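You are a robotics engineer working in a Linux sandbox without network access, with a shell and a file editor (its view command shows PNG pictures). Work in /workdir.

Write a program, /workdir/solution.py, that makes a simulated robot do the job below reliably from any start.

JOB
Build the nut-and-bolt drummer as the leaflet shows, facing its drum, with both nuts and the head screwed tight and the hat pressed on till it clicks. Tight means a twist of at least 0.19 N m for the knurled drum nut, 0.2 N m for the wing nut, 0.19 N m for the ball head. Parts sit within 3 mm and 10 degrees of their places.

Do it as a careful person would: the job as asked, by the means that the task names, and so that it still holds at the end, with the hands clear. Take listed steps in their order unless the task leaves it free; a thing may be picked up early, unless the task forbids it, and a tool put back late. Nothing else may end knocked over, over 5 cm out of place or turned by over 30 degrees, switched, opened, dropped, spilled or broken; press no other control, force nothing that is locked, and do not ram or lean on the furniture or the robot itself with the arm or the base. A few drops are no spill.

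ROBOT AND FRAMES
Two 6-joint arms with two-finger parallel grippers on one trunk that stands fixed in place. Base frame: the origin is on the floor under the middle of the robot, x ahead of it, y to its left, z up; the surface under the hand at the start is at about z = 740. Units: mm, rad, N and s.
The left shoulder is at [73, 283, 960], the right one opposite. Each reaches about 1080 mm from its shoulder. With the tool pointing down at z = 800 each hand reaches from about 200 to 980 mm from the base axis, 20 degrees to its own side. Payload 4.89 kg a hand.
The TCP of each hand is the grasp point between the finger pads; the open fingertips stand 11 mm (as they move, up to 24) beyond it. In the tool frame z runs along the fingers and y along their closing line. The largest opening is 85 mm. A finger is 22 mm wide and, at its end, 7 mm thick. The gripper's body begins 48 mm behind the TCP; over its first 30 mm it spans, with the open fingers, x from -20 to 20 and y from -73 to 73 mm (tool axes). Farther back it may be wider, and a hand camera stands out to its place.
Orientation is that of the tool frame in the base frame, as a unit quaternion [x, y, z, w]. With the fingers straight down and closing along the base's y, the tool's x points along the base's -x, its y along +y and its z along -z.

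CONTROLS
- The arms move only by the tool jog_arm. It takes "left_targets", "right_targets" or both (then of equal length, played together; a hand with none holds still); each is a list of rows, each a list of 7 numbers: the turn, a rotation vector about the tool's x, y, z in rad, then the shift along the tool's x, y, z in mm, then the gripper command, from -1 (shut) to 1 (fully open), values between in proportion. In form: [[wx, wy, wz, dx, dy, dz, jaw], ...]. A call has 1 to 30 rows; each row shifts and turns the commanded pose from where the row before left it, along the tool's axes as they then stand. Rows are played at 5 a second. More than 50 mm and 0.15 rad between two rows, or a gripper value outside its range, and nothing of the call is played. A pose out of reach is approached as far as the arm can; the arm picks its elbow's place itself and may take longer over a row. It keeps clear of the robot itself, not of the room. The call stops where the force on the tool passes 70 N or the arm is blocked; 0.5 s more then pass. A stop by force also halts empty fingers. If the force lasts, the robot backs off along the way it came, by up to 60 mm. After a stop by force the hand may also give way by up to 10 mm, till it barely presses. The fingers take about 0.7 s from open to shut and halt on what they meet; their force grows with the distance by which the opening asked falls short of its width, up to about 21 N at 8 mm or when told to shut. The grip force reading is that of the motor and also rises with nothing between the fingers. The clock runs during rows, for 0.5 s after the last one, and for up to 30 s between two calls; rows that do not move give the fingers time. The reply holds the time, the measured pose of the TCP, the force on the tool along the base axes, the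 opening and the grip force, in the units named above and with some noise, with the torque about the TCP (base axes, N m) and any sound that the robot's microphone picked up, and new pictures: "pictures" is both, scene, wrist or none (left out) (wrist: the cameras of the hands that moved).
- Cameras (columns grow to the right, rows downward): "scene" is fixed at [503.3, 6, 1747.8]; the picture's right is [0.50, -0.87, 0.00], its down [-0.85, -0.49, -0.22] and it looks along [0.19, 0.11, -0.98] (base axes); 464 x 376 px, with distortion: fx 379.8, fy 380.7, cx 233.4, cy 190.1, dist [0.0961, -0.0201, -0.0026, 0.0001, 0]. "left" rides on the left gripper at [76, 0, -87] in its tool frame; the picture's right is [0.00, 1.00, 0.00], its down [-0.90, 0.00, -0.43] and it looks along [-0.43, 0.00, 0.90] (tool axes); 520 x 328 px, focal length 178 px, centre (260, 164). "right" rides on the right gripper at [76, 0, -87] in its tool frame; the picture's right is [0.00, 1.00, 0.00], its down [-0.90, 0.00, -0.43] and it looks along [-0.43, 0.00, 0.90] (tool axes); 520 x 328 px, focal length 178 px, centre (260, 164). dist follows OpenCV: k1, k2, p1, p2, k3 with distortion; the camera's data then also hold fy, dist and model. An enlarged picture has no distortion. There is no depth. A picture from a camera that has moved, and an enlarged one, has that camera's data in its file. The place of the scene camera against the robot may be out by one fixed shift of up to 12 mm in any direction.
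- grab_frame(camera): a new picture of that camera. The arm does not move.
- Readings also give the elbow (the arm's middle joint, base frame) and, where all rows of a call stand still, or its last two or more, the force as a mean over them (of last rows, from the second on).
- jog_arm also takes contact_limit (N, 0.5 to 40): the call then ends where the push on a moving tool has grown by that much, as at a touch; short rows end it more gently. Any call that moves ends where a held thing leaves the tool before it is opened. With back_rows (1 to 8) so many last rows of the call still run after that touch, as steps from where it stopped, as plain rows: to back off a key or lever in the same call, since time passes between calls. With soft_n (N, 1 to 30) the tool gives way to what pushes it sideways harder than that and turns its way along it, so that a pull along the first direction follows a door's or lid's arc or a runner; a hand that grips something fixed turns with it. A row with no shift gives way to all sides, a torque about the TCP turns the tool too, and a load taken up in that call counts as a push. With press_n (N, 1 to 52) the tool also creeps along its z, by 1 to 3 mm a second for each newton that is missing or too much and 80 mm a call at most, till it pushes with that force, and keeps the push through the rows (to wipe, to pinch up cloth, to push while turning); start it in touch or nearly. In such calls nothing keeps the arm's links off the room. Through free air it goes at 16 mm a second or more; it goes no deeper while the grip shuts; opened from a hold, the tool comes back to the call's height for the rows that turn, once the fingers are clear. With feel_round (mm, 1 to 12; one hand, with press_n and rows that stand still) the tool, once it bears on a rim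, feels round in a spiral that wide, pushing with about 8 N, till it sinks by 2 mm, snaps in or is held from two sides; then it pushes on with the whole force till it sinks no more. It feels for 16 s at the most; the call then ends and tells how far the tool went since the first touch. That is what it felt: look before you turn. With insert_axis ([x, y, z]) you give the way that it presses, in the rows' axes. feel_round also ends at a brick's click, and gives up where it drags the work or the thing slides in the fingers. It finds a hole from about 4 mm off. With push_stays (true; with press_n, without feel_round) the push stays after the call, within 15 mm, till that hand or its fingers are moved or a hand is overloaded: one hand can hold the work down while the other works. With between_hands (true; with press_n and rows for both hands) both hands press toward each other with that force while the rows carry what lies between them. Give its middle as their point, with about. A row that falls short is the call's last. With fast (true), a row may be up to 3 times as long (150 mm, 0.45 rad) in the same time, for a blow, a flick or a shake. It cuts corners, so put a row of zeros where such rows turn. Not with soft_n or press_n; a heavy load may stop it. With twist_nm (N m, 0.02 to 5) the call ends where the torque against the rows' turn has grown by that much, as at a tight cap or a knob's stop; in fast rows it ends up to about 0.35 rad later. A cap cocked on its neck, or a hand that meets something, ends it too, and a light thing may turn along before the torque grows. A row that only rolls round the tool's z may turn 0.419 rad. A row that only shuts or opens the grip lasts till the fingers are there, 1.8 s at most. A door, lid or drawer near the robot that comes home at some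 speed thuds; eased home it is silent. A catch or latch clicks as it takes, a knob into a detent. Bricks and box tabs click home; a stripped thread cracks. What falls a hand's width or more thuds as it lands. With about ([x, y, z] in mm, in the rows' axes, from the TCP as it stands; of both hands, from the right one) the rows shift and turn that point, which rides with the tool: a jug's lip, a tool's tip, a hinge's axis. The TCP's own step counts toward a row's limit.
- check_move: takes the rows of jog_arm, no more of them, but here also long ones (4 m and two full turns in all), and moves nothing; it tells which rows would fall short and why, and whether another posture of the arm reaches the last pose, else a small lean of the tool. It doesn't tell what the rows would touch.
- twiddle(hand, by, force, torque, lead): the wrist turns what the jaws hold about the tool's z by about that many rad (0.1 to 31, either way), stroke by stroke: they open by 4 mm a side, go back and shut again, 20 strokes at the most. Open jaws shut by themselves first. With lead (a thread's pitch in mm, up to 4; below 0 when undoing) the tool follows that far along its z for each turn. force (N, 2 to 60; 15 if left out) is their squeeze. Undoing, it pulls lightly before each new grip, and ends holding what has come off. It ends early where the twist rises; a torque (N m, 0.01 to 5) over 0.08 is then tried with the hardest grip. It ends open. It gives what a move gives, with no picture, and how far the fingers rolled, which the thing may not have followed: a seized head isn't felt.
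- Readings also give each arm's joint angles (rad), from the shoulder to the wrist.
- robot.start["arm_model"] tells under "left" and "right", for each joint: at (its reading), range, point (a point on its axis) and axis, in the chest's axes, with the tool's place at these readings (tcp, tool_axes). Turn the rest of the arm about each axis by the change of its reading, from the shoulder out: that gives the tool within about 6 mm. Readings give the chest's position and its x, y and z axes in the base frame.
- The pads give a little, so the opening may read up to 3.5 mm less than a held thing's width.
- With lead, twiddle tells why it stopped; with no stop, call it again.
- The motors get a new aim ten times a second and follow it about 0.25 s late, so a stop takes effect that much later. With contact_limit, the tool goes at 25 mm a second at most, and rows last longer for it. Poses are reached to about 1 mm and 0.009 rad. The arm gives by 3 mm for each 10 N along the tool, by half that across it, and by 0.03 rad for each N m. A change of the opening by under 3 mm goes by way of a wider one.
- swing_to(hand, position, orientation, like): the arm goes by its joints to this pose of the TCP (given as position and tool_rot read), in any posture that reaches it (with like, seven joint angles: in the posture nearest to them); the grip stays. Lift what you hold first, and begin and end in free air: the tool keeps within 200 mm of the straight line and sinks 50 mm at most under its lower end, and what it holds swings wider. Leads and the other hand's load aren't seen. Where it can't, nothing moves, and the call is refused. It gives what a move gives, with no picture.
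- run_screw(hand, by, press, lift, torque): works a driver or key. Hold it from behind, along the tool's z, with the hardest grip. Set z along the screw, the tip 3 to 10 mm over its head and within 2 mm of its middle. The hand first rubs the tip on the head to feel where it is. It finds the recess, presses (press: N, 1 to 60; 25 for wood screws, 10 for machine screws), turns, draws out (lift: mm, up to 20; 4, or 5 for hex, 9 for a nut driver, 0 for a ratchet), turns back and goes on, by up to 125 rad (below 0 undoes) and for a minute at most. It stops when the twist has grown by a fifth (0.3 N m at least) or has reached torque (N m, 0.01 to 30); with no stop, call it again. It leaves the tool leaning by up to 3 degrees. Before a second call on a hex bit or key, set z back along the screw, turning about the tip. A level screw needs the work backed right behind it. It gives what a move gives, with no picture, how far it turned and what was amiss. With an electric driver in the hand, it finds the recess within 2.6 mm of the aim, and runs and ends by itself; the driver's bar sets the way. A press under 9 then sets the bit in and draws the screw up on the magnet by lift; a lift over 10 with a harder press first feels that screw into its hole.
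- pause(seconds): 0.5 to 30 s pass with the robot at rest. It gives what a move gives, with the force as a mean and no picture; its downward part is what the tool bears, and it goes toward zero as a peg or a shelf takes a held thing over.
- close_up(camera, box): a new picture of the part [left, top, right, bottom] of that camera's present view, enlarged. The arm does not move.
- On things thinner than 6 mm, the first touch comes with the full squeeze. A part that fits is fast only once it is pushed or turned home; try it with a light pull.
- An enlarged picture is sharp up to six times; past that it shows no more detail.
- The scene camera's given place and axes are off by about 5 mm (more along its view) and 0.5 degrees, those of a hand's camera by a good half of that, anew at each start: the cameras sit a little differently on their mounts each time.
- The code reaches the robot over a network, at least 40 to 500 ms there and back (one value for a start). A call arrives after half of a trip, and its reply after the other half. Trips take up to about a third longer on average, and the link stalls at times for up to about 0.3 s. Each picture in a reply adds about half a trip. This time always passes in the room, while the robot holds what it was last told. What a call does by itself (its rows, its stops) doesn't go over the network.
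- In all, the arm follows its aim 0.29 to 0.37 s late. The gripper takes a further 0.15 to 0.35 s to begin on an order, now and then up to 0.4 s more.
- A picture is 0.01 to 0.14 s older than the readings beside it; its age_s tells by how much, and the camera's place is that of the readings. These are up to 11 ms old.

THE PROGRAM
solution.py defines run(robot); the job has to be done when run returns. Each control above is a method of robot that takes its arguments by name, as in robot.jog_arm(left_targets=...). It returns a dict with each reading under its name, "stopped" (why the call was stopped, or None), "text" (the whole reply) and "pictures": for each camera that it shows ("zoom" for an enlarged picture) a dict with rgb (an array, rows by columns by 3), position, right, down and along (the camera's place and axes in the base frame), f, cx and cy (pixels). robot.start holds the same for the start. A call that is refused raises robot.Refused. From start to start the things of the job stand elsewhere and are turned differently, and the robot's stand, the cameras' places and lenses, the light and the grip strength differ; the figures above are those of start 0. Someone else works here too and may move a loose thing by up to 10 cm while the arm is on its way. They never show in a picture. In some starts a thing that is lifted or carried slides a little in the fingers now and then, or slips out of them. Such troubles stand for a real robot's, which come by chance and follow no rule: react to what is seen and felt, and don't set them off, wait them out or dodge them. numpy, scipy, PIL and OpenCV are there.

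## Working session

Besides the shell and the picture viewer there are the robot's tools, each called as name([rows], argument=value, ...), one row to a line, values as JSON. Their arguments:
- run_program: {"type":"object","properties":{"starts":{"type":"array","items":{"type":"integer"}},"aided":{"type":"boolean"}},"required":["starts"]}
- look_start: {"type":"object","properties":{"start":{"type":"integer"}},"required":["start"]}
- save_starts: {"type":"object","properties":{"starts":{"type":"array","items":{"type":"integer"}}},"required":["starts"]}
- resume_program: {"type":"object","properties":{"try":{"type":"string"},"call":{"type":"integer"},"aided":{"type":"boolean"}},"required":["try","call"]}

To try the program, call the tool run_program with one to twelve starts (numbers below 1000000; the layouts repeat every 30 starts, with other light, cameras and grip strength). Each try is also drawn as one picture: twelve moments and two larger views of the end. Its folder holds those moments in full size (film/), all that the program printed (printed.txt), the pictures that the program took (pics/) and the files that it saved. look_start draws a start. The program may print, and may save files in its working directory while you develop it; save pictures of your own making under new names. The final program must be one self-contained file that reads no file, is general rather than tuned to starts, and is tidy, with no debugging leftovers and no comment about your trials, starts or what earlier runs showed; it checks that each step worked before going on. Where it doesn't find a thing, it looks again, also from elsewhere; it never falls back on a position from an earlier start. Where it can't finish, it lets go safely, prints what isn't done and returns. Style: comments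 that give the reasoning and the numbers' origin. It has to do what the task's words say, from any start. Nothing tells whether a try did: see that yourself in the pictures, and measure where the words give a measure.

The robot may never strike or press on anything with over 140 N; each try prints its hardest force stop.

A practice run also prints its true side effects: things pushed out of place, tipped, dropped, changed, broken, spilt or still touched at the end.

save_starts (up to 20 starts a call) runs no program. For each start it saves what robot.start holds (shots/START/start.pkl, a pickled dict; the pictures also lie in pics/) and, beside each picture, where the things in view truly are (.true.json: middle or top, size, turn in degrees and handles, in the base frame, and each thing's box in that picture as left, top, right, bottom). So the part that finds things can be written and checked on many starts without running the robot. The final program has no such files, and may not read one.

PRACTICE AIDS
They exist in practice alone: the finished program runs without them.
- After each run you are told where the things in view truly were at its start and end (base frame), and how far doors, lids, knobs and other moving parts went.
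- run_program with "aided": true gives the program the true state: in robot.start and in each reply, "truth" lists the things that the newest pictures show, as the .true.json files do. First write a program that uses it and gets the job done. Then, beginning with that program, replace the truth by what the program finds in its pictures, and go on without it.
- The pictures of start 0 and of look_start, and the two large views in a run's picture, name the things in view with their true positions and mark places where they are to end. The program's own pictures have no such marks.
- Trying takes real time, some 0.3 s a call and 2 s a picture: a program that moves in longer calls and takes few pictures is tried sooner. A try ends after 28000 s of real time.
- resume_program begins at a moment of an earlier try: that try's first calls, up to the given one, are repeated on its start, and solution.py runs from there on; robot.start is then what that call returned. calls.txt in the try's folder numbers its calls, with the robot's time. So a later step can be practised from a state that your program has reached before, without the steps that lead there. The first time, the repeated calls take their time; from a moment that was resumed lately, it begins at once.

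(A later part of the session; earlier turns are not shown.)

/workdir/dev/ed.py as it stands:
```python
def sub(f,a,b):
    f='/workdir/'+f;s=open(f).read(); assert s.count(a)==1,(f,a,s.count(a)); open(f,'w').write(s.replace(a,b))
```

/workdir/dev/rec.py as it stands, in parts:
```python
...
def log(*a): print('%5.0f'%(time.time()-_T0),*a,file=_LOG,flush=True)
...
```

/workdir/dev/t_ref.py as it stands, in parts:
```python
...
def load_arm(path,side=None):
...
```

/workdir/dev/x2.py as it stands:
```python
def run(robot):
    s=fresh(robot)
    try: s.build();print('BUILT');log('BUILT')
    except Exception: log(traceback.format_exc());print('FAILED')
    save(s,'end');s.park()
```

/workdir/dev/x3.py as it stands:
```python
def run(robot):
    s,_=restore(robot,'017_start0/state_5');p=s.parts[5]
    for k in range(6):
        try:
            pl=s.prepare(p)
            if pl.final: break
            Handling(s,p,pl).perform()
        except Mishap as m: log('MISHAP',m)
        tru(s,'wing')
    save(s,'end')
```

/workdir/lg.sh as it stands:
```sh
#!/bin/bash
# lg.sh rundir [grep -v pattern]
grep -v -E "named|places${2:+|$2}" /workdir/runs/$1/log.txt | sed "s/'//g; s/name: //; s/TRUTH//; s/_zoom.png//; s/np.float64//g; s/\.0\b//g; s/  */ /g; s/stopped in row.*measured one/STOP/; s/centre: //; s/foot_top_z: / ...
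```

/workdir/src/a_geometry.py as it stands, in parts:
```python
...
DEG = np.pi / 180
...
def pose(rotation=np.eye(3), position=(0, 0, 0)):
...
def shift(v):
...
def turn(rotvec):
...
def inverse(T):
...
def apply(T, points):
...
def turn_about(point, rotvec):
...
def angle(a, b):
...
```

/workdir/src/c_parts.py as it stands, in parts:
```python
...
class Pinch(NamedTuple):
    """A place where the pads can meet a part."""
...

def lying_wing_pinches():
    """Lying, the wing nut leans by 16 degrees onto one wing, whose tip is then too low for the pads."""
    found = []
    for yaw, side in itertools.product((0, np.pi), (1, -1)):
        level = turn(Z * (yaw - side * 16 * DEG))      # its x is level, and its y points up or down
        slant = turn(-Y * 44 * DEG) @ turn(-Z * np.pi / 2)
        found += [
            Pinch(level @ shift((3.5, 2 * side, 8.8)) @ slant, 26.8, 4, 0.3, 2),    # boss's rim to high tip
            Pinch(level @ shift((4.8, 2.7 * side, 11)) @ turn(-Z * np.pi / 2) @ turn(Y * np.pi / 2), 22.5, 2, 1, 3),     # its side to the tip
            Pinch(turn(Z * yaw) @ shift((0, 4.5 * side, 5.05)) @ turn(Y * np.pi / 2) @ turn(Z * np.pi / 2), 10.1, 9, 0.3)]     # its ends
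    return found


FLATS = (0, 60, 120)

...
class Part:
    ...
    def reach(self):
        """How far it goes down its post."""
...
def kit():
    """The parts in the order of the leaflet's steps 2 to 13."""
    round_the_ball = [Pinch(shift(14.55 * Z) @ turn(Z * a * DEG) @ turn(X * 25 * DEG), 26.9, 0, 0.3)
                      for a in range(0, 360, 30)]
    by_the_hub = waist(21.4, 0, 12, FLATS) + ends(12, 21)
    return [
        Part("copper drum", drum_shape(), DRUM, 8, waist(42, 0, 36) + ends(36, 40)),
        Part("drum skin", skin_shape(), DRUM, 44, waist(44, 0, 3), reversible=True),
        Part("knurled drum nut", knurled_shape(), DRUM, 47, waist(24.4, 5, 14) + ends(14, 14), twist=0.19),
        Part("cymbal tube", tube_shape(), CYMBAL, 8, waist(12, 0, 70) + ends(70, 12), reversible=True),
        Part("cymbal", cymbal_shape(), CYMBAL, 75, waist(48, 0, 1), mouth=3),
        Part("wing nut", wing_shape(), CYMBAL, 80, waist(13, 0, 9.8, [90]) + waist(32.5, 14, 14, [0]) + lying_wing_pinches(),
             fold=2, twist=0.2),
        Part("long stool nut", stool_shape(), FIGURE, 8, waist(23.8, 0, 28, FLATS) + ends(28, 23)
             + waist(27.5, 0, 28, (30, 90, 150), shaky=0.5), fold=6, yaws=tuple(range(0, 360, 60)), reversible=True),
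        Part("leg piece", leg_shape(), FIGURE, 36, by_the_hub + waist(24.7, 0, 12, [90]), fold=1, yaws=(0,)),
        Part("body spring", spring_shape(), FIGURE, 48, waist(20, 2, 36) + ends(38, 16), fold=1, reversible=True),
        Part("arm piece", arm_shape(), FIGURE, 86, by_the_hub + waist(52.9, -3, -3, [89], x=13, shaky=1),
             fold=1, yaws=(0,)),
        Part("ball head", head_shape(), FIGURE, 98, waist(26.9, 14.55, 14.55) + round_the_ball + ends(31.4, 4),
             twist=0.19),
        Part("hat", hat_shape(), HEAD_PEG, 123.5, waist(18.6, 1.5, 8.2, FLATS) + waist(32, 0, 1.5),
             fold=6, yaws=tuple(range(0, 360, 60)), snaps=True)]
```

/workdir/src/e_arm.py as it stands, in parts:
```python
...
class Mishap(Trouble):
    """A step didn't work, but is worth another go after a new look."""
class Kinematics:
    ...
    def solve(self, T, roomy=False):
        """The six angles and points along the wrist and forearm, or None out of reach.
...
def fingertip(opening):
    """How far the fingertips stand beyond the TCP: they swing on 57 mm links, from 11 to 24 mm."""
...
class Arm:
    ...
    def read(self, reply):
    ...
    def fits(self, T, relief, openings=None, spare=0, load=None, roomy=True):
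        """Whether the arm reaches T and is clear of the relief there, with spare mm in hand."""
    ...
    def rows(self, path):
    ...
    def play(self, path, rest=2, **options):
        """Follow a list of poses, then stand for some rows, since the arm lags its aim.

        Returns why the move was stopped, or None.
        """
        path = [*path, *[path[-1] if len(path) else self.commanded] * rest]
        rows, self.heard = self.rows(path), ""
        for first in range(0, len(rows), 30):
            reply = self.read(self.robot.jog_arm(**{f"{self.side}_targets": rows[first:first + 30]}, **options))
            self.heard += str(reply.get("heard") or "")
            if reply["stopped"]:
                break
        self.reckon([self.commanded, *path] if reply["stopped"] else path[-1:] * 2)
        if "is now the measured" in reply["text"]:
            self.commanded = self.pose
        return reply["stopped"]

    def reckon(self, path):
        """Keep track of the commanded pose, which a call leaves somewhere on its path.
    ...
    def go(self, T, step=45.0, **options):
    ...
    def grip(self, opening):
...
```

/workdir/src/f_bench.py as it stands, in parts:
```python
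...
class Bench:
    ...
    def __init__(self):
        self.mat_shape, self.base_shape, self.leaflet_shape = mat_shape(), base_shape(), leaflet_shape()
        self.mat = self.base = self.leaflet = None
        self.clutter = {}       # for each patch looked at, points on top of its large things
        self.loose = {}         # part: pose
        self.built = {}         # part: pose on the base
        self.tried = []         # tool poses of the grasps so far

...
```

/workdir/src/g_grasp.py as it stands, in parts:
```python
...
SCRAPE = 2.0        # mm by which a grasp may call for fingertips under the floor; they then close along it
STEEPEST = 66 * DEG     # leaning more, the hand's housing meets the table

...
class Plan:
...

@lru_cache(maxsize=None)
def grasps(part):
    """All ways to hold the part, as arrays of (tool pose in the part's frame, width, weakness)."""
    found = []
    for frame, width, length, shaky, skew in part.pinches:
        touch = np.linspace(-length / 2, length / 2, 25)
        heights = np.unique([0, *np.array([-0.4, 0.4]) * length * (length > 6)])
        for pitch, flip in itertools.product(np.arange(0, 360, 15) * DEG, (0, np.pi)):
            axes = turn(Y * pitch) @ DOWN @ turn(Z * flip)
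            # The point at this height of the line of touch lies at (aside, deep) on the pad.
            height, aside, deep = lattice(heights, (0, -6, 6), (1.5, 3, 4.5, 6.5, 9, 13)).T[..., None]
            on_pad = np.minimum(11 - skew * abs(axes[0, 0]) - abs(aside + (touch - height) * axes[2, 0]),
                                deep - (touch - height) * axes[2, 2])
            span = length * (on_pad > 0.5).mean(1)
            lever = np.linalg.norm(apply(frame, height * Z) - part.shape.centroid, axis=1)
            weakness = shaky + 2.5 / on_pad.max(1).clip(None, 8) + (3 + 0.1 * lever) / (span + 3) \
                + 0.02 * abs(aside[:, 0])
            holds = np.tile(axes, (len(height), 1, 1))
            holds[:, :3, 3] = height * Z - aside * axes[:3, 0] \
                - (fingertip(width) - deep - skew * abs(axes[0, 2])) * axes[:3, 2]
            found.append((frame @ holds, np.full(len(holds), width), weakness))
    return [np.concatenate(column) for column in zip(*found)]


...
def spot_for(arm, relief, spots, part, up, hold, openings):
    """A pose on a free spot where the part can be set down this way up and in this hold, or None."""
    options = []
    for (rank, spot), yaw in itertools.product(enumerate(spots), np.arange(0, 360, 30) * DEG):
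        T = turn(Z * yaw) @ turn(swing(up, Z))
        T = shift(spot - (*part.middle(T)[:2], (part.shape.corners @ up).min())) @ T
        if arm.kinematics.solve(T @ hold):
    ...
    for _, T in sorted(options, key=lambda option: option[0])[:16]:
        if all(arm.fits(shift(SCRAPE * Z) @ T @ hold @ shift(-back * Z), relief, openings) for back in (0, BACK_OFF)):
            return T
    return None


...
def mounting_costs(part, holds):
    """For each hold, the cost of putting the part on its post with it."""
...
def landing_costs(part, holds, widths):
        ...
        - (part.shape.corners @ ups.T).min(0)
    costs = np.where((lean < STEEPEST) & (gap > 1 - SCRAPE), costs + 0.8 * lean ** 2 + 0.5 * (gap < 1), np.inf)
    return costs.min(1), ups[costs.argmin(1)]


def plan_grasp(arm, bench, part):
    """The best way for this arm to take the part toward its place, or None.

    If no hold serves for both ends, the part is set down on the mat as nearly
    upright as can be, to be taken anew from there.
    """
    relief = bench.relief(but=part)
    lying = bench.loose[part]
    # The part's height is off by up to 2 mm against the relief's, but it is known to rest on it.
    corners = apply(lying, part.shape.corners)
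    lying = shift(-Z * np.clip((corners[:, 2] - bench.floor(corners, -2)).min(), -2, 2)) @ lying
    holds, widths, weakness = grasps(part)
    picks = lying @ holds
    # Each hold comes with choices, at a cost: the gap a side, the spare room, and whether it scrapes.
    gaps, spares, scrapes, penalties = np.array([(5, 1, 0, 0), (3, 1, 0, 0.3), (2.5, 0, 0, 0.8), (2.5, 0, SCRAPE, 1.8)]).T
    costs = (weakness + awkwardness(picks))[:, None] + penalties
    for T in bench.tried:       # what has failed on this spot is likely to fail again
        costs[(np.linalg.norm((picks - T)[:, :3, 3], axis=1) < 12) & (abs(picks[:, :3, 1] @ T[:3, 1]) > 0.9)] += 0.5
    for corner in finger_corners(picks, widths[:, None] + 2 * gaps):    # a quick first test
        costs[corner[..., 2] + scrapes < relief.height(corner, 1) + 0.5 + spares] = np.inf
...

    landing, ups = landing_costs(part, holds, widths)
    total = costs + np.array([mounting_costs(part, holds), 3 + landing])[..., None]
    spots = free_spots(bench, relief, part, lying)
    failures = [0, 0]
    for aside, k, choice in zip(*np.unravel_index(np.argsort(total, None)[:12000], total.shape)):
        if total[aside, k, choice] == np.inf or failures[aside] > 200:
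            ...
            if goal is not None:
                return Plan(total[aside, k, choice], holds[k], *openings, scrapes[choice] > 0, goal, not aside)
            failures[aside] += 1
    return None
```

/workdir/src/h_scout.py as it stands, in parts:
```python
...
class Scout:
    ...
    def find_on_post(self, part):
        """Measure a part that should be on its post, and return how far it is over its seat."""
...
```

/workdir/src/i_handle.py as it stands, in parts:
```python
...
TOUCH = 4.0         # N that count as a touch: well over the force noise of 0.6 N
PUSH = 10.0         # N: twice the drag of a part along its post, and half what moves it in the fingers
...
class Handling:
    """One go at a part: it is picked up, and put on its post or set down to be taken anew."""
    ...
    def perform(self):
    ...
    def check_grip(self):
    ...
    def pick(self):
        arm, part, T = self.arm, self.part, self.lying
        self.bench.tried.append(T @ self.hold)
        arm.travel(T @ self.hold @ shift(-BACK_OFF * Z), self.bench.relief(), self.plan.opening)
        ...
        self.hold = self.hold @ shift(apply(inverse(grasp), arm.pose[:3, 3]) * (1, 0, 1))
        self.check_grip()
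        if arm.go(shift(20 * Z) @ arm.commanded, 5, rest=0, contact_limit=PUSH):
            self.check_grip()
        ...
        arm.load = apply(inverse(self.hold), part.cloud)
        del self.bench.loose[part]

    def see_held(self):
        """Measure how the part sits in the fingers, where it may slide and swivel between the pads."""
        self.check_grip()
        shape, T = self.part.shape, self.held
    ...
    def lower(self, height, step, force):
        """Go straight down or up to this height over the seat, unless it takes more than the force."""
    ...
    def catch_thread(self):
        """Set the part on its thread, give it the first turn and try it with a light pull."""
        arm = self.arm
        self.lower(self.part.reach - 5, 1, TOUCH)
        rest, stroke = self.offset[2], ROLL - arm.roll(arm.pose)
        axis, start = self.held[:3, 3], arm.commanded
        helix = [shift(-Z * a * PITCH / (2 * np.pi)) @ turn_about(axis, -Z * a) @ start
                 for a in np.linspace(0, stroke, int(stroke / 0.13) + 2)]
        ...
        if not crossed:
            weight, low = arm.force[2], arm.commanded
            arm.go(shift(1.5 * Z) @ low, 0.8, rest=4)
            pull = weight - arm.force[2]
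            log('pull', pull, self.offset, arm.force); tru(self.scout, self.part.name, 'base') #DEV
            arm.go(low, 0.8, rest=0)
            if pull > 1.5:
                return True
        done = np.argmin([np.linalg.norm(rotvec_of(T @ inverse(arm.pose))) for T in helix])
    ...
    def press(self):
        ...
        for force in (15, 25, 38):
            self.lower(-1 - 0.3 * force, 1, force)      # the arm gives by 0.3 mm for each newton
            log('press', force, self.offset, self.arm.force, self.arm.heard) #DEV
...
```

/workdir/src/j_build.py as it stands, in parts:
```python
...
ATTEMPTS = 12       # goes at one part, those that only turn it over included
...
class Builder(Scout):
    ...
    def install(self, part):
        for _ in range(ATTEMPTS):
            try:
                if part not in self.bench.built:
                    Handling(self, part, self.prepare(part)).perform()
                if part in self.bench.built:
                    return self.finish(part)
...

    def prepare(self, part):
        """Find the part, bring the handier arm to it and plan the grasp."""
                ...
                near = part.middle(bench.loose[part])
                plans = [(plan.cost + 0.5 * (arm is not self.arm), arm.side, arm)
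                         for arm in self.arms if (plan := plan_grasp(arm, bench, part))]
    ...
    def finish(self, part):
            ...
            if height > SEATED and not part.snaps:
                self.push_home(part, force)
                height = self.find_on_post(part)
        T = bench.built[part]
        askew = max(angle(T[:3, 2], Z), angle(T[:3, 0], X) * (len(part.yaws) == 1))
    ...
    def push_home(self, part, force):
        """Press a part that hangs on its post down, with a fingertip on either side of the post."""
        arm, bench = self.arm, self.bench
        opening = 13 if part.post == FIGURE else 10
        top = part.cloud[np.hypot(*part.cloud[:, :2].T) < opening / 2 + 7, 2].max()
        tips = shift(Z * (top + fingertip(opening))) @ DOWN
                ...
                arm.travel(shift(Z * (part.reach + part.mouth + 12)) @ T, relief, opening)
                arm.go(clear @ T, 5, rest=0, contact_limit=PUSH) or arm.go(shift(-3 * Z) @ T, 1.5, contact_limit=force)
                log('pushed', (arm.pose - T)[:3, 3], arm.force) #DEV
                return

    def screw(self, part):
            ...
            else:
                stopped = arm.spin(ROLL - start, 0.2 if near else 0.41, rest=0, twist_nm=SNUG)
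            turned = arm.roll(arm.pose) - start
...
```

```bash
cd /workdir && python3 - <<'E'
import sys,re; sys.path.insert(0,'dev')
from ed import sub
s=open('src/c_parts.py').read();a=s.index('def lying_wing_pinches');b=s.index('FLATS = (0')
open('src/c_parts.py','w').write(s[:a]+s[b:])
sub('src/c_parts.py',''' + lying_wing_pinches(),
             fold=2''',''',
             fold=2''')
sub('src/g_grasp.py','''@lru_cache(maxsize=None)
def grasps(part):
    """All ways to hold the part, as arrays of (tool pose in the part's frame, width, weakness)."""
    found = []
    for frame, width, length, shaky, skew in part.pinches:
''','''def makeshift_pinches(part, lying):
    """Level pinches on the upper reaches of a part, for when its own pinches are out of reach."""
    found = {}
    for azimuth, depth in itertools.product(range(0, 180, 10), (1, 2, 3, 4, 5, 6.5, 8, 11, 15)):
        level = inverse(lying) @ turn(Z * azimuth * DEG)
        points = apply(inverse(level), part.shape.skin)
        points = points[points[:, 2] > points[:, 2].max() - depth]
        ends = points[:, 1].min(), points[:, 1].max()
        near, far = (points[abs(points[:, 1] - end) < 0.5] for end in ends)
        # The hold is the shakier, the farther the two patches of touch are from facing each other.
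        apart, partner = KDTree(far[:, ::2]).query(near[:, ::2])
        best = apart < apart.min() + 0.7
        a, b, width = near[best].mean(0), far[partner[best]].mean(0), np.ptp(ends)
        if width > 5 and apart.min() < FRICTION * width:
            frame = level @ shift(((a[0] + b[0]) / 2, np.mean(ends), min(a[2], b[2])))
            found[azimuth, round(width)] = Pinch(frame, width, 0, 0.3 + 6 * apart.min() / width, abs(a[0] - b[0]) / 2)
    return list(found.values())


def grasps(part, pinches):
    """All ways to hold the part, as arrays of (tool pose in the part's frame, width, weakness)."""
    found = []
    for frame, width, length, shaky, skew in pinches:
''')
sub('src/g_grasp.py','''STEEPEST =''','''DROP = 5.0          # mm over the mat from which a part may be let go, where the fingers touch down first
FRICTION = 0.45     # of the pads on steel, from the twist at which they slip
STEEPEST =''')
sub('src/g_grasp.py','if all(arm.fits(shift(SCRAPE * Z) @ T','if all(arm.fits(shift(DROP * Z) @ T')
sub('src/g_grasp.py','(gap > 1 - SCRAPE), costs + 0.8 * lean ** 2 + 0.5 * (gap < 1), np.inf)','(gap > 1 - DROP), costs + 0.8 * lean ** 2 + 0.25 * (1 - gap).clip(0), np.inf)')
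sub('src/g_grasp.py','''    upright as can be, to be taken anew from there.
    """
''','''    upright as can be, to be taken anew from there.
    """
    plans = [plan_with(arm, bench, part, part.pinches)]
    if not (plans[0] and plans[0].final):
        plans.append(plan_with(arm, bench, part, makeshift_pinches(part, bench.loose[part])))
    return min(filter(None, plans), key=lambda plan: plan.cost, default=None)


def plan_with(arm, bench, part, pinches):
''')
sub('src/g_grasp.py','grasps(part)\n    picks','grasps(part, pinches)\n    picks')
sub('src/g_grasp.py','''    total = costs + np.array([mounting_costs(part, holds), 3 + landing])[..., None]
''','''    total = costs + np.array([mounting_costs(part, holds), 3 + landing])[..., None]
    if pinches is not part.pinches:     # too unsure a hold to meet a post with
        total[0] = np.inf
''')
E
cd dev; cat > t_l1.py <<'E'
from t_ref import *
import resource
b,K,a=load_arm('017_start0/state_5');p=K[5]
T=pose(np.array([[0,0,1],[.961,-.276,0],[.276,.961,0]]),(760,-100,757.5))
b2,K2,_=load_arm('018_start0/state_end')
for L in [b.loose[p],b2.loose[K2[5]]]+[turn_about(T[:3,3],Z*yaw*DEG)@T for yaw in (0,93,185,277)]:
    b.loose[p]=L;t=time.time();n=len(makeshift_pinches(p,L))
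    pl=plan_grasp(a,b,p)
    print(n,round(time.time()-t,1),pl and (round(pl.cost,1),round(pl.width,1),round(pl.opening,1),bool(pl.scrapes),'lean',angle((L@pl.hold)[:3,2],-Z)//DEG,angle((pl.goal@pl.hold)[:3,2],-Z)//DEG,'up',pl.goal[2,:3],'tip',apply(pl.hold,Z*fingertip(pl.width)),pl.hold[:3,1]))
print(resource.getrusage(0).ru_maxrss/1e3)
E
python3 t_l1.py | sed 's/np.float64//g;s/array//g'
```

```text
76 3.3 ((9.4), (32.5), (37.5), True, 'lean', (16.0), (55.0), 'up', ([-0.039,  0.565,  0.824]), 'tip', ([ 0. , -1.5, 20. ]), ([1., 0., 0.]))
79 1.2 ((12.0), (21.1), (31.1), False, 'lean', (15.0), (15.0), 'up', ([0.279, 0.96 , 0.03 ]), 'tip', ([ 5.869,  0.938, 17.977]), ([ 0.956, -0.281, -0.089]))
83 1.0 ((-9.3), (23.3), (33.3), False, 'lean', (15.0), (62.0), 'up', ([ 0.984, -0.017,  0.179]), 'tip', ([ 7.347, -4.184,  7.066]), ([-0.329,  0.094, -0.94 ]))
84 0.8 ((-94.3), (24.1), (29.1), False, 'lean', (0.0), (1.0), 'up', ([0.279, 0.96 , 0.03 ]), 'tip', ([-10.311,  -2.8  ,   6.341]), ([-0.375,  0.108,  0.921]))
81 0.8 ((7.4), (26.2), (36.2), False, 'lean', (45.0), (18.0), 'up', ([-0.197,  0.562,  0.803]), 'tip', ([9.268, 2.3  , 2.42 ]), ([-0.787,  0.226, -0.574]))
84 1.0 ((7.3), (26.7), (36.7), False, 'lean', (15.0), (46.0), 'up', ([-0.197,  0.562,  0.803]), 'tip', ([ 0.296, -2.456, 11.899]), ([-0.767,  0.22 , -0.602]))
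567.82
```

```bash
cd /workdir && python3 - <<'E'
import sys,re; sys.path.insert(0,'dev')
from ed import sub
sub('src/g_grasp.py','on_pad.max(1).clip(None, 8)','on_pad.max(1).clip(0.01, 8)')
sub('src/g_grasp.py','''            found.append((frame @ holds, np.full(len(holds), width), weakness))
''','''            sound = on_pad.max(1) > 1
            found.append((frame @ holds[sound], np.full(sound.sum(), width), weakness[sound]))
''')
sub('src/g_grasp.py','(2.5, 0, SCRAPE, 1.8)','(2.5, 0, SCRAPE, 4)')
E
cd dev; python3 t_l1.py | sed 's/np.float64//g;s/array//g'
```

```text
76 3.3 ((11.6), (32.5), (37.5), True, 'lean', (16.0), (55.0), 'up', ([-0.039,  0.565,  0.824]), 'tip', ([ 0. , -1.5, 20. ]), ([1., 0., 0.]))
79 1.1 ((12.0), (21.1), (31.1), False, 'lean', (15.0), (15.0), 'up', ([0.279, 0.96 , 0.03 ]), 'tip', ([ 5.869,  0.938, 17.977]), ([ 0.956, -0.281, -0.089]))
83 1.1 ((7.6), (26.3), (36.3), False, 'lean', (45.0), (20.0), 'up', ([-0.197,  0.562,  0.803]), 'tip', ([9.312, 2.485, 3.516]), ([ 0.736, -0.211,  0.643]))
84 0.9 ((7.9), (10.8), (20.8), False, 'lean', (45.0), (30.0), 'up', ([ 0.984, -0.017,  0.179]), 'tip', ([-3.541,  9.167,  3.389]), ([-0.216,  0.062,  0.974]))
81 0.9 ((7.4), (26.2), (36.2), False, 'lean', (45.0), (18.0), 'up', ([-0.197,  0.562,  0.803]), 'tip', ([9.268, 2.3  , 2.42 ]), ([-0.787,  0.226, -0.574]))
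84 0.9 ((7.3), (26.7), (36.7), False, 'lean', (15.0), (46.0), 'up', ([-0.197,  0.562,  0.803]), 'tip', ([ 0.296, -2.456, 11.899]), ([-0.767,  0.22 , -0.602]))
547.812
```

```bash
cd /workdir && python3 - <<'E'
import sys,re; sys.path.insert(0,'dev')
from ed import sub
sub('src/g_grasp.py','''    for T in bench.tried:       # what has failed on this spot is likely to fail again
        costs[(np.linalg.norm((picks - T)[:, :3, 3], axis=1) < 12) & (abs(picks[:, :3, 1] @ T[:3, 1]) > 0.9)] += 0.5
''','''    for T, width in bench.tried:    # what has failed on this spot is likely to fail again
        alike = (np.linalg.norm((picks - T)[:, :3, 3], axis=1) < 20) & (abs(picks[:, :3, 1] @ T[:3, 1]) > 0.9)
        costs[alike & (abs(widths - width) < 2)] += 0.5
        costs[alike & (picks[:, :3, 0] @ T[:3, 0] > 0.98)] += 0.3
''')
sub('src/f_bench.py','# tool poses of the grasps so far','# tool pose and width of each grasp so far')
sub('src/i_handle.py','self.bench.tried.append(T @ self.hold)','self.bench.tried.append((T @ self.hold, self.plan.width))')
sub('src/i_handle.py','''        self.check_grip()
        if arm.go(shift(20 * Z) @ arm.commanded''','''        # If it has turned between them, the hold may still do to take it to a roomier spot.
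        turned = not self.plan.final and arm.opening < self.plan.width - 4
        if turned:
            arm.grip(0)
            self.plan.width = max(arm.opening, 8)
        self.check_grip()
        if arm.go(shift(20 * Z) @ arm.commanded''')
sub('src/i_handle.py','''        del self.bench.loose[part]

''','''        del self.bench.loose[part]
        if turned:
            raise Mishap("it has turned in the fingers")

''')
sub('dev/x3.py','p=s.parts[5]','p=s.parts[5];s.bench.tried=[]')
E
./build.sh dev/rec.py dev/x3.py
```

```text
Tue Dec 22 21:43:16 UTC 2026
```

resume_program(try="017_start0", call=427, aided=true)

```text
start 0: the program ran to its end; ended at 704 s after 49 calls; force stops 0; side effects: none; picture: runs/019_start0/film.png
truly, at the start (base frame, mm): copper drum middle [843.0, -194.0, 769.0], turned -140.0 degrees; drum skin middle [670.0, -155.0, 764.0], turned -90.0 degrees; cymbal tube middle [750.0, -70.0, 786.0], turned -90.0 degrees; cymbal middle [755.0, -155.0, 765.0], turned -90.0 degrees; long stool nut middle [842.0, 74.0, 765.0], turned 140.0 degrees; leg piece middle [759.0, 214.0, 759.0], turned -176.0 degrees; body spring middle [586.0, 304.0, 759.0], turned -59.0 degrees; arm piece middle [823.0, 338.0, 757.0], turned 45.0 degrees; knurled drum nut middle [605.0, 255.0, 749.0], turned -126.0 degrees; wing nut middle [873.0, 5.0, 746.0], turned -90.0 degrees; ball head middle [728.0, 308.0, 767.0], turned 51.0 degrees; hat middle [797.0, 139.0, 758.0], turned -144.0 degrees; folded blue t-shirt middle [720.0, -378.0, 771.0], turned -89.0 degrees; folded blue t-shirt middle [728.0, -373.0, 750.0], turned -91.0 degrees; red t-shirt middle [737.0, 547.0, 779.0], its own corners (two of the hem, then the upper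 outer ends) [[763.0, 487.0, 745.0], [716.0, 537.0, 745.0], [749.0, 654.0, 745.0], [777.0, 571.0, 745.0]], the middle of its top edge [756.0, 563.0, 823.0], 17% lying open; white basket middle [725.0, 565.0, 770.0], turned -90.0 degrees
truly, at the end (base frame, mm): copper drum middle [694.0, 67.0, 777.0], turned -98.0 degrees; drum skin middle [693.0, 68.0, 796.0], turned -44.0 degrees; cymbal tube middle [689.0, 20.0, 794.0], turned -48.0 degrees; cymbal middle [688.0, 19.0, 828.0], turned -97.0 degrees; long stool nut middle [842.0, 74.0, 765.0], turned 140.0 degrees; leg piece middle [759.0, 214.0, 759.0], turned -176.0 degrees; body spring middle [586.0, 304.0, 759.0], turned -59.0 degrees; arm piece middle [823.0, 338.0, 757.0], turned 45.0 degrees; knurled drum nut middle [693.0, 68.0, 805.0], turned -71.0 degrees; wing nut middle [666.0, -89.0, 760.0], turned 99.0 degrees; ball head middle [728.0, 308.0, 767.0], turned 51.0 degrees; hat middle [797.0, 139.0, 758.0], turned -144.0 degrees; drummer base middle [694.0, 80.0, 804.0], turned -95.0 degrees; green work mat middle [740.0, 80.0, 767.0], turned -90.0 degrees; folded blue t-shirt middle [720.0, -378.0, 771.0], turned -89.0 degrees; folded blue t-shirt middle [728.0, -373.0, 750.0], turned -91.0 degrees
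```

```bash
cd /workdir && ./lg.sh 019_start0 "base [0-9]|last look" | cut -c1-150
```

```text
 21 inspect wing nut 0.38 [872.26 4.29 746.15] [-0.93 0.2 0.29] 90
 22 plan right 12.58 31.119176166088238 36.11917616608824 final False lean 15 16 tip [-0.01 -3.46 19.79] goal [666.33 -67.3 757.56]
 49 held 489 [0.1 0.18 0.08] tool shift [-3.41 -0.44 -0.49] turn [-0.01 0.61 -0.14]
 55 set down [0.88 0.03 4.38] [-0.5 -0.9 1.2]
 59 MISHAP it has turned in the fingers
 60 {wing nut, [656, -56, 757], yaw: 15, tilt: 90, [746, 768]}
 77 inspect wing nut 0.62 [656.19 -56.32 757.09] [-5.03 4.56 -4.64] 90
 78 plan right 7.6 26.17218089257642 36.17218089257642 final False lean 0 60 tip [ 1.1 -0.57 12.52] goal [665.47 -89.36 754.81]
 98 held 511 [0.56 0.53 0.51] tool shift [0.43 0.07 0.13] turn [-0. -0.06 0.01]
 104 set down [-0.15 -0.18 -0.15] [-1.1 0.4 -0.4]
 110 {wing nut, [666, -89, 760], yaw: 99, tilt: 0, [751, 769]}
 122 inspect wing nut 0.57 [665.58 -88.87 760.16] [ 5.35 2.22 -1.45] 1
 122 plan right 0.74 13 23 final True lean 0 0 tip [0. 0. 1.9] goal [688.07 19.98 831.38]
 122 SAVED end 476
```

```bash
cd /workdir && for s in 6 9 17 2; do echo == $s; ./lg.sh 017_start$s | grep -E "on post|press|pushed|slide stopped|pull" | cut -c6-150 | sed 's/on post [0-9]* /P /' | tr '\n' ';' | cut -c1-1500; echo; grep -c peck runs/017_start$s/log.txt; done
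```

```text
== 6
P 0.74 [ 0.28 -0.27 -0.27] [-0.03 -0.18 -0.16];P 0.84 [-0.09 0.23 -0.38] [-0.06 -0.1 -6.21];pull 1.4 [ 1.1 -1.04 4.2 ] [-0.1 -2.7 -3.8];pull 5.1 [1.71 0.8 4.14] [ 0.6 1.8 -7. ];P 0.5 [-0.07 -0.18 5.05] [-0.48 1.55 -6.67];P 0.5 [-0.17 -0.37 -0.25] [ 0.04 -1.86 13.16];P 0.67 [ 0.07 -0.7 -0.19] [-0.13 -0.03 -7.93]; P 0.66 [-0.46 0.46 0.07] [0.07 0.87 3.19]; pull 1.7 [ 0.13 -0.22 5.51] [-1.4 -3.4 -2.9]; P 0.5 [-0.02 -0.5 5.01] [-0.49 -0.39 19.2 ]; P 0.55 [-0.13 0.07 -0.25] [ 0.41 0.17 23.56]; P 0.47 [-0.6 -0.11 -0.38] [-0.59 -0.42 -1.59]; P 0.53 [-0.28 0.25 2.31] [-0.5 3.2 -0.3]; pushed [ 0.09 -0.11 -0.3 ] [-1.3 1.8 5.7]; P 0.49 [-0.26 0.11 0.05] [ 0.68 -0.68 -0.07]; P 0.46 [-0.1 0.45 0.19] [-0.39 -0.3 -4.25]; P 0.38 [-0.61 -0.01 -0.17] [-3.74 3.81 1. ]; pull 3.6999999999999997 [0.44 0.98 3.08] [-0.9 -2.6 -4.8]; P 0.63 [-0.01 0.1 3.16] [ 0.28 0.27 -1. ]; P 0.54 [-0.32 -0.19 -0.41] [ 0.06 -0.29 -11.01]; press 15 [-0.01 0.15 -0.45] [-5.4 -0.1 9.7] snap; P 0.63 [-0.22 -0.03 0.6 ] [ 0.24 -0.11 -1.18];

15
== 9
P 0.79 [-0.18 -0.24 -0.17] [ 0.01 0.07 25.27];P 0.9 [-0.16 -0.3 -0.34] [ 0.16 -0.03 -4.65];pull 2.5999999999999996 [ 0.81 -0.15 4.34] [-0.3 1. -6.3];P 0.52 [ 0.1 -0.02 4.88] [ 1.55 0.27 -7.36];P 0.5 [ 0.08 -0.08 -0.46] [-1.42 0.97 -6.81];P 0.66 [-0.57 0.04 -0.29] [-0.03 0.11 3.06];P 0.82 [-0.16 0.81 0.14] [0.1 0.1 9.97]; pull 4.5 [ 0.09 -0.32 5.56] [ 0.3 -0.5 -4.2]; P 0.57 [0.28 0.58 4.8 ] [ 0.12 -0.37 1.35]; P 0.59 [-0.27 0.07 0.02] [-0.01 0.29 23.19]; P 0.52 [-0.5 0.32 -0.12] [-0.25 0.18 1.55]; P 0.49 [-0.36 0.26 2.64] [0.29 2.76 0.45]; pushed [ 0.74 1.17 -0.41] [0.1 0.7 4.3]; P 0.45 [-0.24 0.19 -0.01] [-0.17 -0.17 -0.09]; P 0.46 [-0.58 0.47 -0.11] [-0.57 0.84 -0.71]; P 0.44 [-0.57 -0.2 -0.11] [-3.99 3.85 1.25]; pull 2.7 [-0.2 -0.01 2.64] [-0.3 0. -6.4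]; P 0.59 [ 0.01 -0.03 2.94] [ 0.21 0.19 -6.32]; P 0.67 [ 0.08 -0.23 -0.2 ] [-0.2 -0.19 1.61]; press 15 [ 0.23 -0.24 -0.12] [-2.7 -0.5 11.4] snap; P 0.65 [0.16 0.27 0.2 ] [ 0.2 0.14 -1.69];

12
== 17
P 0.6 [-0.31 0.43 0.75] [-0.25 -0.13 7.52];P 0.61 [0.05 0.09 0.21] [0.01 0.22 6.56];pull 3.9 [-0.46 -0.01 4.73] [-0.1 -1. -5.8];P 0.49 [-0.05 0.03 5.49] [ 1.37 0.09 -5.84];P 0.5 [ 0.17 -0.41 0.24] [-1.76 -0.29 4.71];P 0.67 [ 0.77 -0.44 0.49] [-0.12 0.12 1.72];P 0.74 [0.32 0.19 0.71] [0.27 0.74 2.78];pull 2.9000000000000004 [ 0.88 -0.42 6.03] [ 1.1 2.2 -4.9]; P 0.53 [ 0.27 -0.12 5.72] [-0.11 -0.43 3.2 ]; P 0.55 [ 0.41 -0.17 0.41] [ 0.3 0.54 22.35]; P 0.53 [0.09 0.45 0.3 ] [-0.17 -0.13 1.66]; P 0.47 [-0.39 -0.26 0.63] [ 0.31 2.75 -0.3 ]; P 0.49 [-0.34 -0.12 2.56] [-0.14 0.08 -0.4 ]; pushed [ 0.92 -0.35 0.27] [-0.9 0.9 7.4]; P 0.5 [-0.35 0.2 2.13] [-0.04 -0.1 -7.96]; pushed [1.07 0.11 0.27] [-1.4 0. 6.6]; P 0.5 [-0.28 0.2 2.21] [ 0.07 0.13 -0.78]; P 0.39 [0.08 0.44 0.4 ] [-0.13 1.91 -3.17]; pull 1.6000000000000005 [ 0.42 -0.69 2.96] [ 0.2 -0.1 -4.9]; P 0.5 [ 0.11 -0.18 3.24] [ 0.48 0.28 -9.5 ]; P 0.61 [ 0.32 0.42 -0.61] [ -0.48 -0.23 -11.07]; press 15 [0.28 0.07 0.65] [-3.3 0.8 12.1] snap; P 0.6 [0.42 0.05 1. ] [ 0.34 -0.21 -1.77];

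16
== 2
P 0.76 [ 0.44 0.33 -0.73] [ -0.05 -0.02 -18.8 ];P 0.86 [ 0.27 -0.35 -0.82] [ 0.11 0.19 -19.3 ];pull 4.5 [0.86 0.33 4.22] [-0.1 -0.4 -5.5];P 0.47 [ 0.04 -0.04 4.22] [1.61 0.62 0.9 ];P 0.47 [ 0.05 -0.24 -0.93] [-1.53 0.95 3.15];P 0.57 [ 0.62 0.95 -0.91] [ -0.09 0.09 -29.46]; P 0.71 [ 0.1 0.15 -0.45] [ -0.01 0.12 -10.8 ]; pull 2.9 [-0.04 1.1 5.83] [-1.1 0.4 -5.5]; P 0.53 [0. 0.45 4.75] [-0.03 0.4 -0.13]; P 0.54 [-0.08 0.13 -0.8 ] [ 0.11 -0.01 22.77]; P 0.48 [-0.17 0.48 -0.68] [-0.18 0.22 0.94]; P 0.45 [-0.34 -0.22 3.26] [0.31 2.73 0.23]; pushed [-0.03 -0.03 -0.2 ] [-1.8 0.8 6.2]; P 0.45 [-0.34 -0.07 -0.24] [0.18 0.06 0.07]; P 0.45 [-0.76 0.87 -0.39] [0.08 0.7 2.46]; P 0.39 [ 0. 0.2 -0.76] [-3.57 3.14 0.22]; pull 1.5 [-0.56 0.19 5.6 ] [-0.1 0.8 -1.8]; pull 2.9999999999999996 [-0.65 -0.28 2.58] [-0.2 -0.5 -6.6]; P 0.59 [-0.21 0.21 2.47] [0.35 0.19 8.8 ]; P 0.54 [-0.18 0.2 -0.86] [-0.41 -0.01 1.08]; press 15 [-0.02 2.18 4.31] [-0.6 -1.2 0.9] ; press 15 [ 0.06 0.06 -0.48] [-0.7 0.4 7.7] ; press 25 [ 0.08 -0.35 -1.66] [-1.8 -2.1 22.8] snap; P 0.58 [ 0.18 0.15 -0.18] [ 0.33 -0.16 -0.69];

13
```

```bash
cd /workdir && for s in 6 9 17 2 11; do echo == $s; ./lg.sh 017_start$s | grep -E "stroke.*True|drummer base" | cut -c6-150 | sed 's/stroke//; s/True//; s/{drummer base,//; s/, tilt.*//' | tr '\n' ';' | cut -c1-1500; echo; done; cat runs/017_*/calls.log | grep -o "heard.*" | sort | uniq -c;  grep -h "force" runs/017_start*/printed.txt | head -3
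```

```text
== 6
 [694, 30, 804], yaw: -91; [696, 29, 804], yaw: -91; 0.38 -0.35  [-0.02 0.09 -0.14] [-0.11 0.36]; 0.74 -0.47  [ 0. 0.02 -0.06] [-0.21 0.5 ]; 0.13 -0.49  [ 0.01 -0.03 -0.03] [-0.22 0.38];  [696, 30, 804], yaw: -92;  2.71 -0.47  [-0.04 0. -0.11] [ 0.62 -0.52];  0.39 -0.53  [-0.02 0. -0.01] [ 0.94 -0.53];  0.18 -0.56  [0.01 0.01 0.1 ] [ 0.75 -0.28];  [697, 31, 804], yaw: -92;  4.39 -0.21  [ 0.03 -0.03 -0.06] [-0.28 0.46];  0.39 -0.27  [ 0.02 0.02 -0.12] [-0.32 0.5 ];  0.42 -0.34  [-0.01 0.01 -0.04] [-0.35 0.5 ];

== 9
 [645, -21, 804], yaw: -90; 0.04 -0.46  [ 0.02 0.06 -0.12] [-0.32 -0.57]; 0.16 -0.49  [-0.01 -0.02 -0.11] [-0.38 -0.47]; 0.18 -0.52  [ 0.07 -0.02 -0.04] [-0.53 -0.77];  [646, -22, 804], yaw: -94;  2.74 -0.64  [ 0. -0.02 -0.1 ] [ 0.21 -0.12];  0.34 -0.69  [-0.02 -0.05 0.07] [-0.32 0.13];  0.19 -0.72  [-0.04 0. 0.09] [-0.6 -0.1];  [646, -22, 804], yaw: -95;  4.49 -0.45  [-0.02 0.02 -0.12] [0.07 0.23];  0.39 -0.51  [-0.01 -0.01 -0.18] [-0.02 0.1 ];  0.26 -0.55  [ 0.03 0.02 -0.19] [0.03 0.21];

== 17
 [596, 131, 804], yaw: -89; 0.34 0.09  [-0.04 0.02 -0.06] [-1.02 4.83]; 0.36 0.03  [-0.01 0.01 -0.15] [-1.15 4.62]; 0.39 -0.03  [ 0.02 0.02 -0.14] [-1.49 4.34]; [595, 135, 804], yaw: -90;  2.78 0.27  [ 0.04 -0.05 -0.11] [1.11 0.5 ];  0.31 0.22  [0.01 0. 0.02] [0.98 0.73];  0.14 0.2  [0.02 0.02 0.03] [0.94 0.62];  [596, 135, 804], yaw: -90;  4.42 -0.14  [-0.02 0.06 -0.15] [-0.01 0.57];  0.56 -0.23  [ 0. 0. -0.22] [-0.07 0.84];  0.06 -0.24  [ 0. -0.01 -0.18] [0.1 0.96];

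== 2
 [645, -71, 804], yaw: -90; 4.76 -1.87  [ 0.01 0.01 -0.18] [-1.91 -1.88]; 0.49 -1.94  [ 0.02 -0.06 -0.16] [-1.51 0.14]; 0.59 -2.04  [ 0.01 0. -0.13] [-1.35 0.11];  [645, -72, 804], yaw: -100;  1.12 -0.68  [ 0.01 -0.01 -0.11] [ 0.29 -0.57];  0.39 -0.74  [-0.02 -0.03 0.01] [1.38 0.17];  0.06 -0.75  [-0.03 0.03 -0.02] [ 0.96 -0.04];  [645, -73, 804], yaw: -100;  [645, -72, 804], yaw: -100;  4.42 -0.9  [ 0.04 0.02 -0.09] [ 0.35 -0.28];  0.43 -0.97  [-0.01 0.01 -0.22] [ 0.46 -0.11];  0.03 -0.97  [-0.02 0. -0.15] [ 0.48 -0.15];

== 11
 [696, 27, 805], yaw: -91; 0.3 0.38  [-0.01 -0.01 0.02] [-2.97 -0.32]; 0.43 0.31  [-0.03 -0.04 -0.14] [-2.99 -0.48]; 0.45 0.24  [-0.01 0. -0.18] [-3. -0.33];  [694, 28, 804], yaw: -94;  2.65 0.31  [-0.03 0.04 -0.13] [ 0.6 -0. ];  0.34 0.25  [-0.04 0.03 -0.04] [0.16 0.09];  0.28 0.21  [-0.04 -0.01 0.09] [-1.14 0.06];  [697, 26, 804], yaw: -98;  4.4 -0.16  [ 0.05 -0.01 -0.13] [-0.8 0.1];  0.34 -0.21  [ 0.03 0.03 -0.13] [-0.58 0.38];  0.27 -0.26  [ 0. 0. -0.25] [-0.21 0.15];

      4 heard: snap
```

```bash
cd /workdir && python3 - <<'E'
import sys,re; sys.path.insert(0,'dev')
from ed import sub
sub('src/j_build.py','0.2 if near else 0.41','0.13 if near else 0.41')
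sub('src/i_handle.py','''        arm = self.arm
        self.lower(self.part.reach - 5, 1, TOUCH)
''','''        arm = self.arm
        arm.play([], 5)     # still rows give the force as a mean
        weight = arm.force[2]
        self.lower(self.part.reach - 5, 1, TOUCH)
''')
sub('src/i_handle.py','''            weight, low = arm.force[2], arm.commanded
            arm.go(shift(1.5 * Z) @ low, 0.8, rest=4)
''','''            low = arm.commanded
            arm.go(shift(1.8 * Z) @ low, 0.9, rest=4)
''')
sub('src/i_handle.py','''            arm.go(low, 0.8, rest=0)
            if pull > 1.5:
''','''            arm.go(low, 0.9, rest=0)
            if pull > 2:    # half of what begins to tip the base
''')
sub('src/j_build.py','''                self.push_home(part, force)
                height = self.find_on_post(part)
''','''                height = min(self.push_home(part, force), self.find_on_post(part))
''')
sub('src/j_build.py','''with a fingertip on either side of the post."""''','''with a fingertip on either side of the post.

        Returns the height over its seat at which the fingers felt it.
        """''')
sub('src/j_build.py','''                arm.go(clear @ T, 5, rest=0, contact_limit=PUSH) or arm.go(shift(-3 * Z) @ T, 1.5, contact_limit=force)
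                log('pushed', (arm.pose - T)[:3, 3], arm.force) #DEV
                return
''','''                touched = arm.go(clear @ T, 5, rest=0, contact_limit=PUSH) \\
                    or arm.go(shift(-(2 + GIVE * force) * Z) @ T, 1.5, contact_limit=force)
                log('pushed', (arm.pose - T)[:3, 3], arm.force) #DEV
                return (arm.pose - T)[2, 3] if touched else np.inf
        return np.inf
''')
sub('src/i_handle.py','''self.lower(-1 - 0.3 * force, 1, force)      # the arm gives by 0.3 mm for each newton''','''self.lower(-1 - GIVE * force, 1, force)''')
sub('src/i_handle.py','''PITCH =''','''GIVE = 0.3          # mm by which the arm gives for each newton along the tool
PITCH =''')
sub('src/e_arm.py','''            reply = self.read(self.robot.jog_arm(**{f"{self.side}_targets": rows[first:first + 30]}, **options))
''','''            try:
                reply = self.read(self.robot.jog_arm(**{f"{self.side}_targets": rows[first:first + 30]}, **options))
            except self.robot.Refused as refusal:
                self.reckon([self.commanded, *path])
                raise Mishap(f"the {self.side} arm refused a move ({refusal})") from refusal
''')
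sub('src/g_grasp.py','''                return Plan(total[aside, k, choice], holds''','''                # At full stretch the arm can't come in over things, so the other one should rather do it.
                stretched = any(arm.kinematics.solve(shift(110 * Z) @ T, roomy=True) is None for T in (pick, goal @ holds[k]))
                return Plan(total[aside, k, choice] + stretched, holds''')
sub('src/j_build.py','''        for _ in range(ATTEMPTS):
            try:
                if part not in self.bench.built:
                    Handling(self, part, self.prepare(part)).perform()
''','''        for attempt in range(ATTEMPTS):
            try:
                if part not in self.bench.built:
                    Handling(self, part, self.prepare(part, change_hands=attempt % 4 == 3)).perform()
''')
sub('src/j_build.py','def prepare(self, part):','def prepare(self, part, change_hands):')
sub('src/j_build.py','plan.cost + 0.5 * (arm is not self.arm)','plan.cost + (-1 if change_hands else 0.5) * (arm is not self.arm)')
E
./build.sh dev/rec.py dev/x2.py
```

```text
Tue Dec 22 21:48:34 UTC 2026
```

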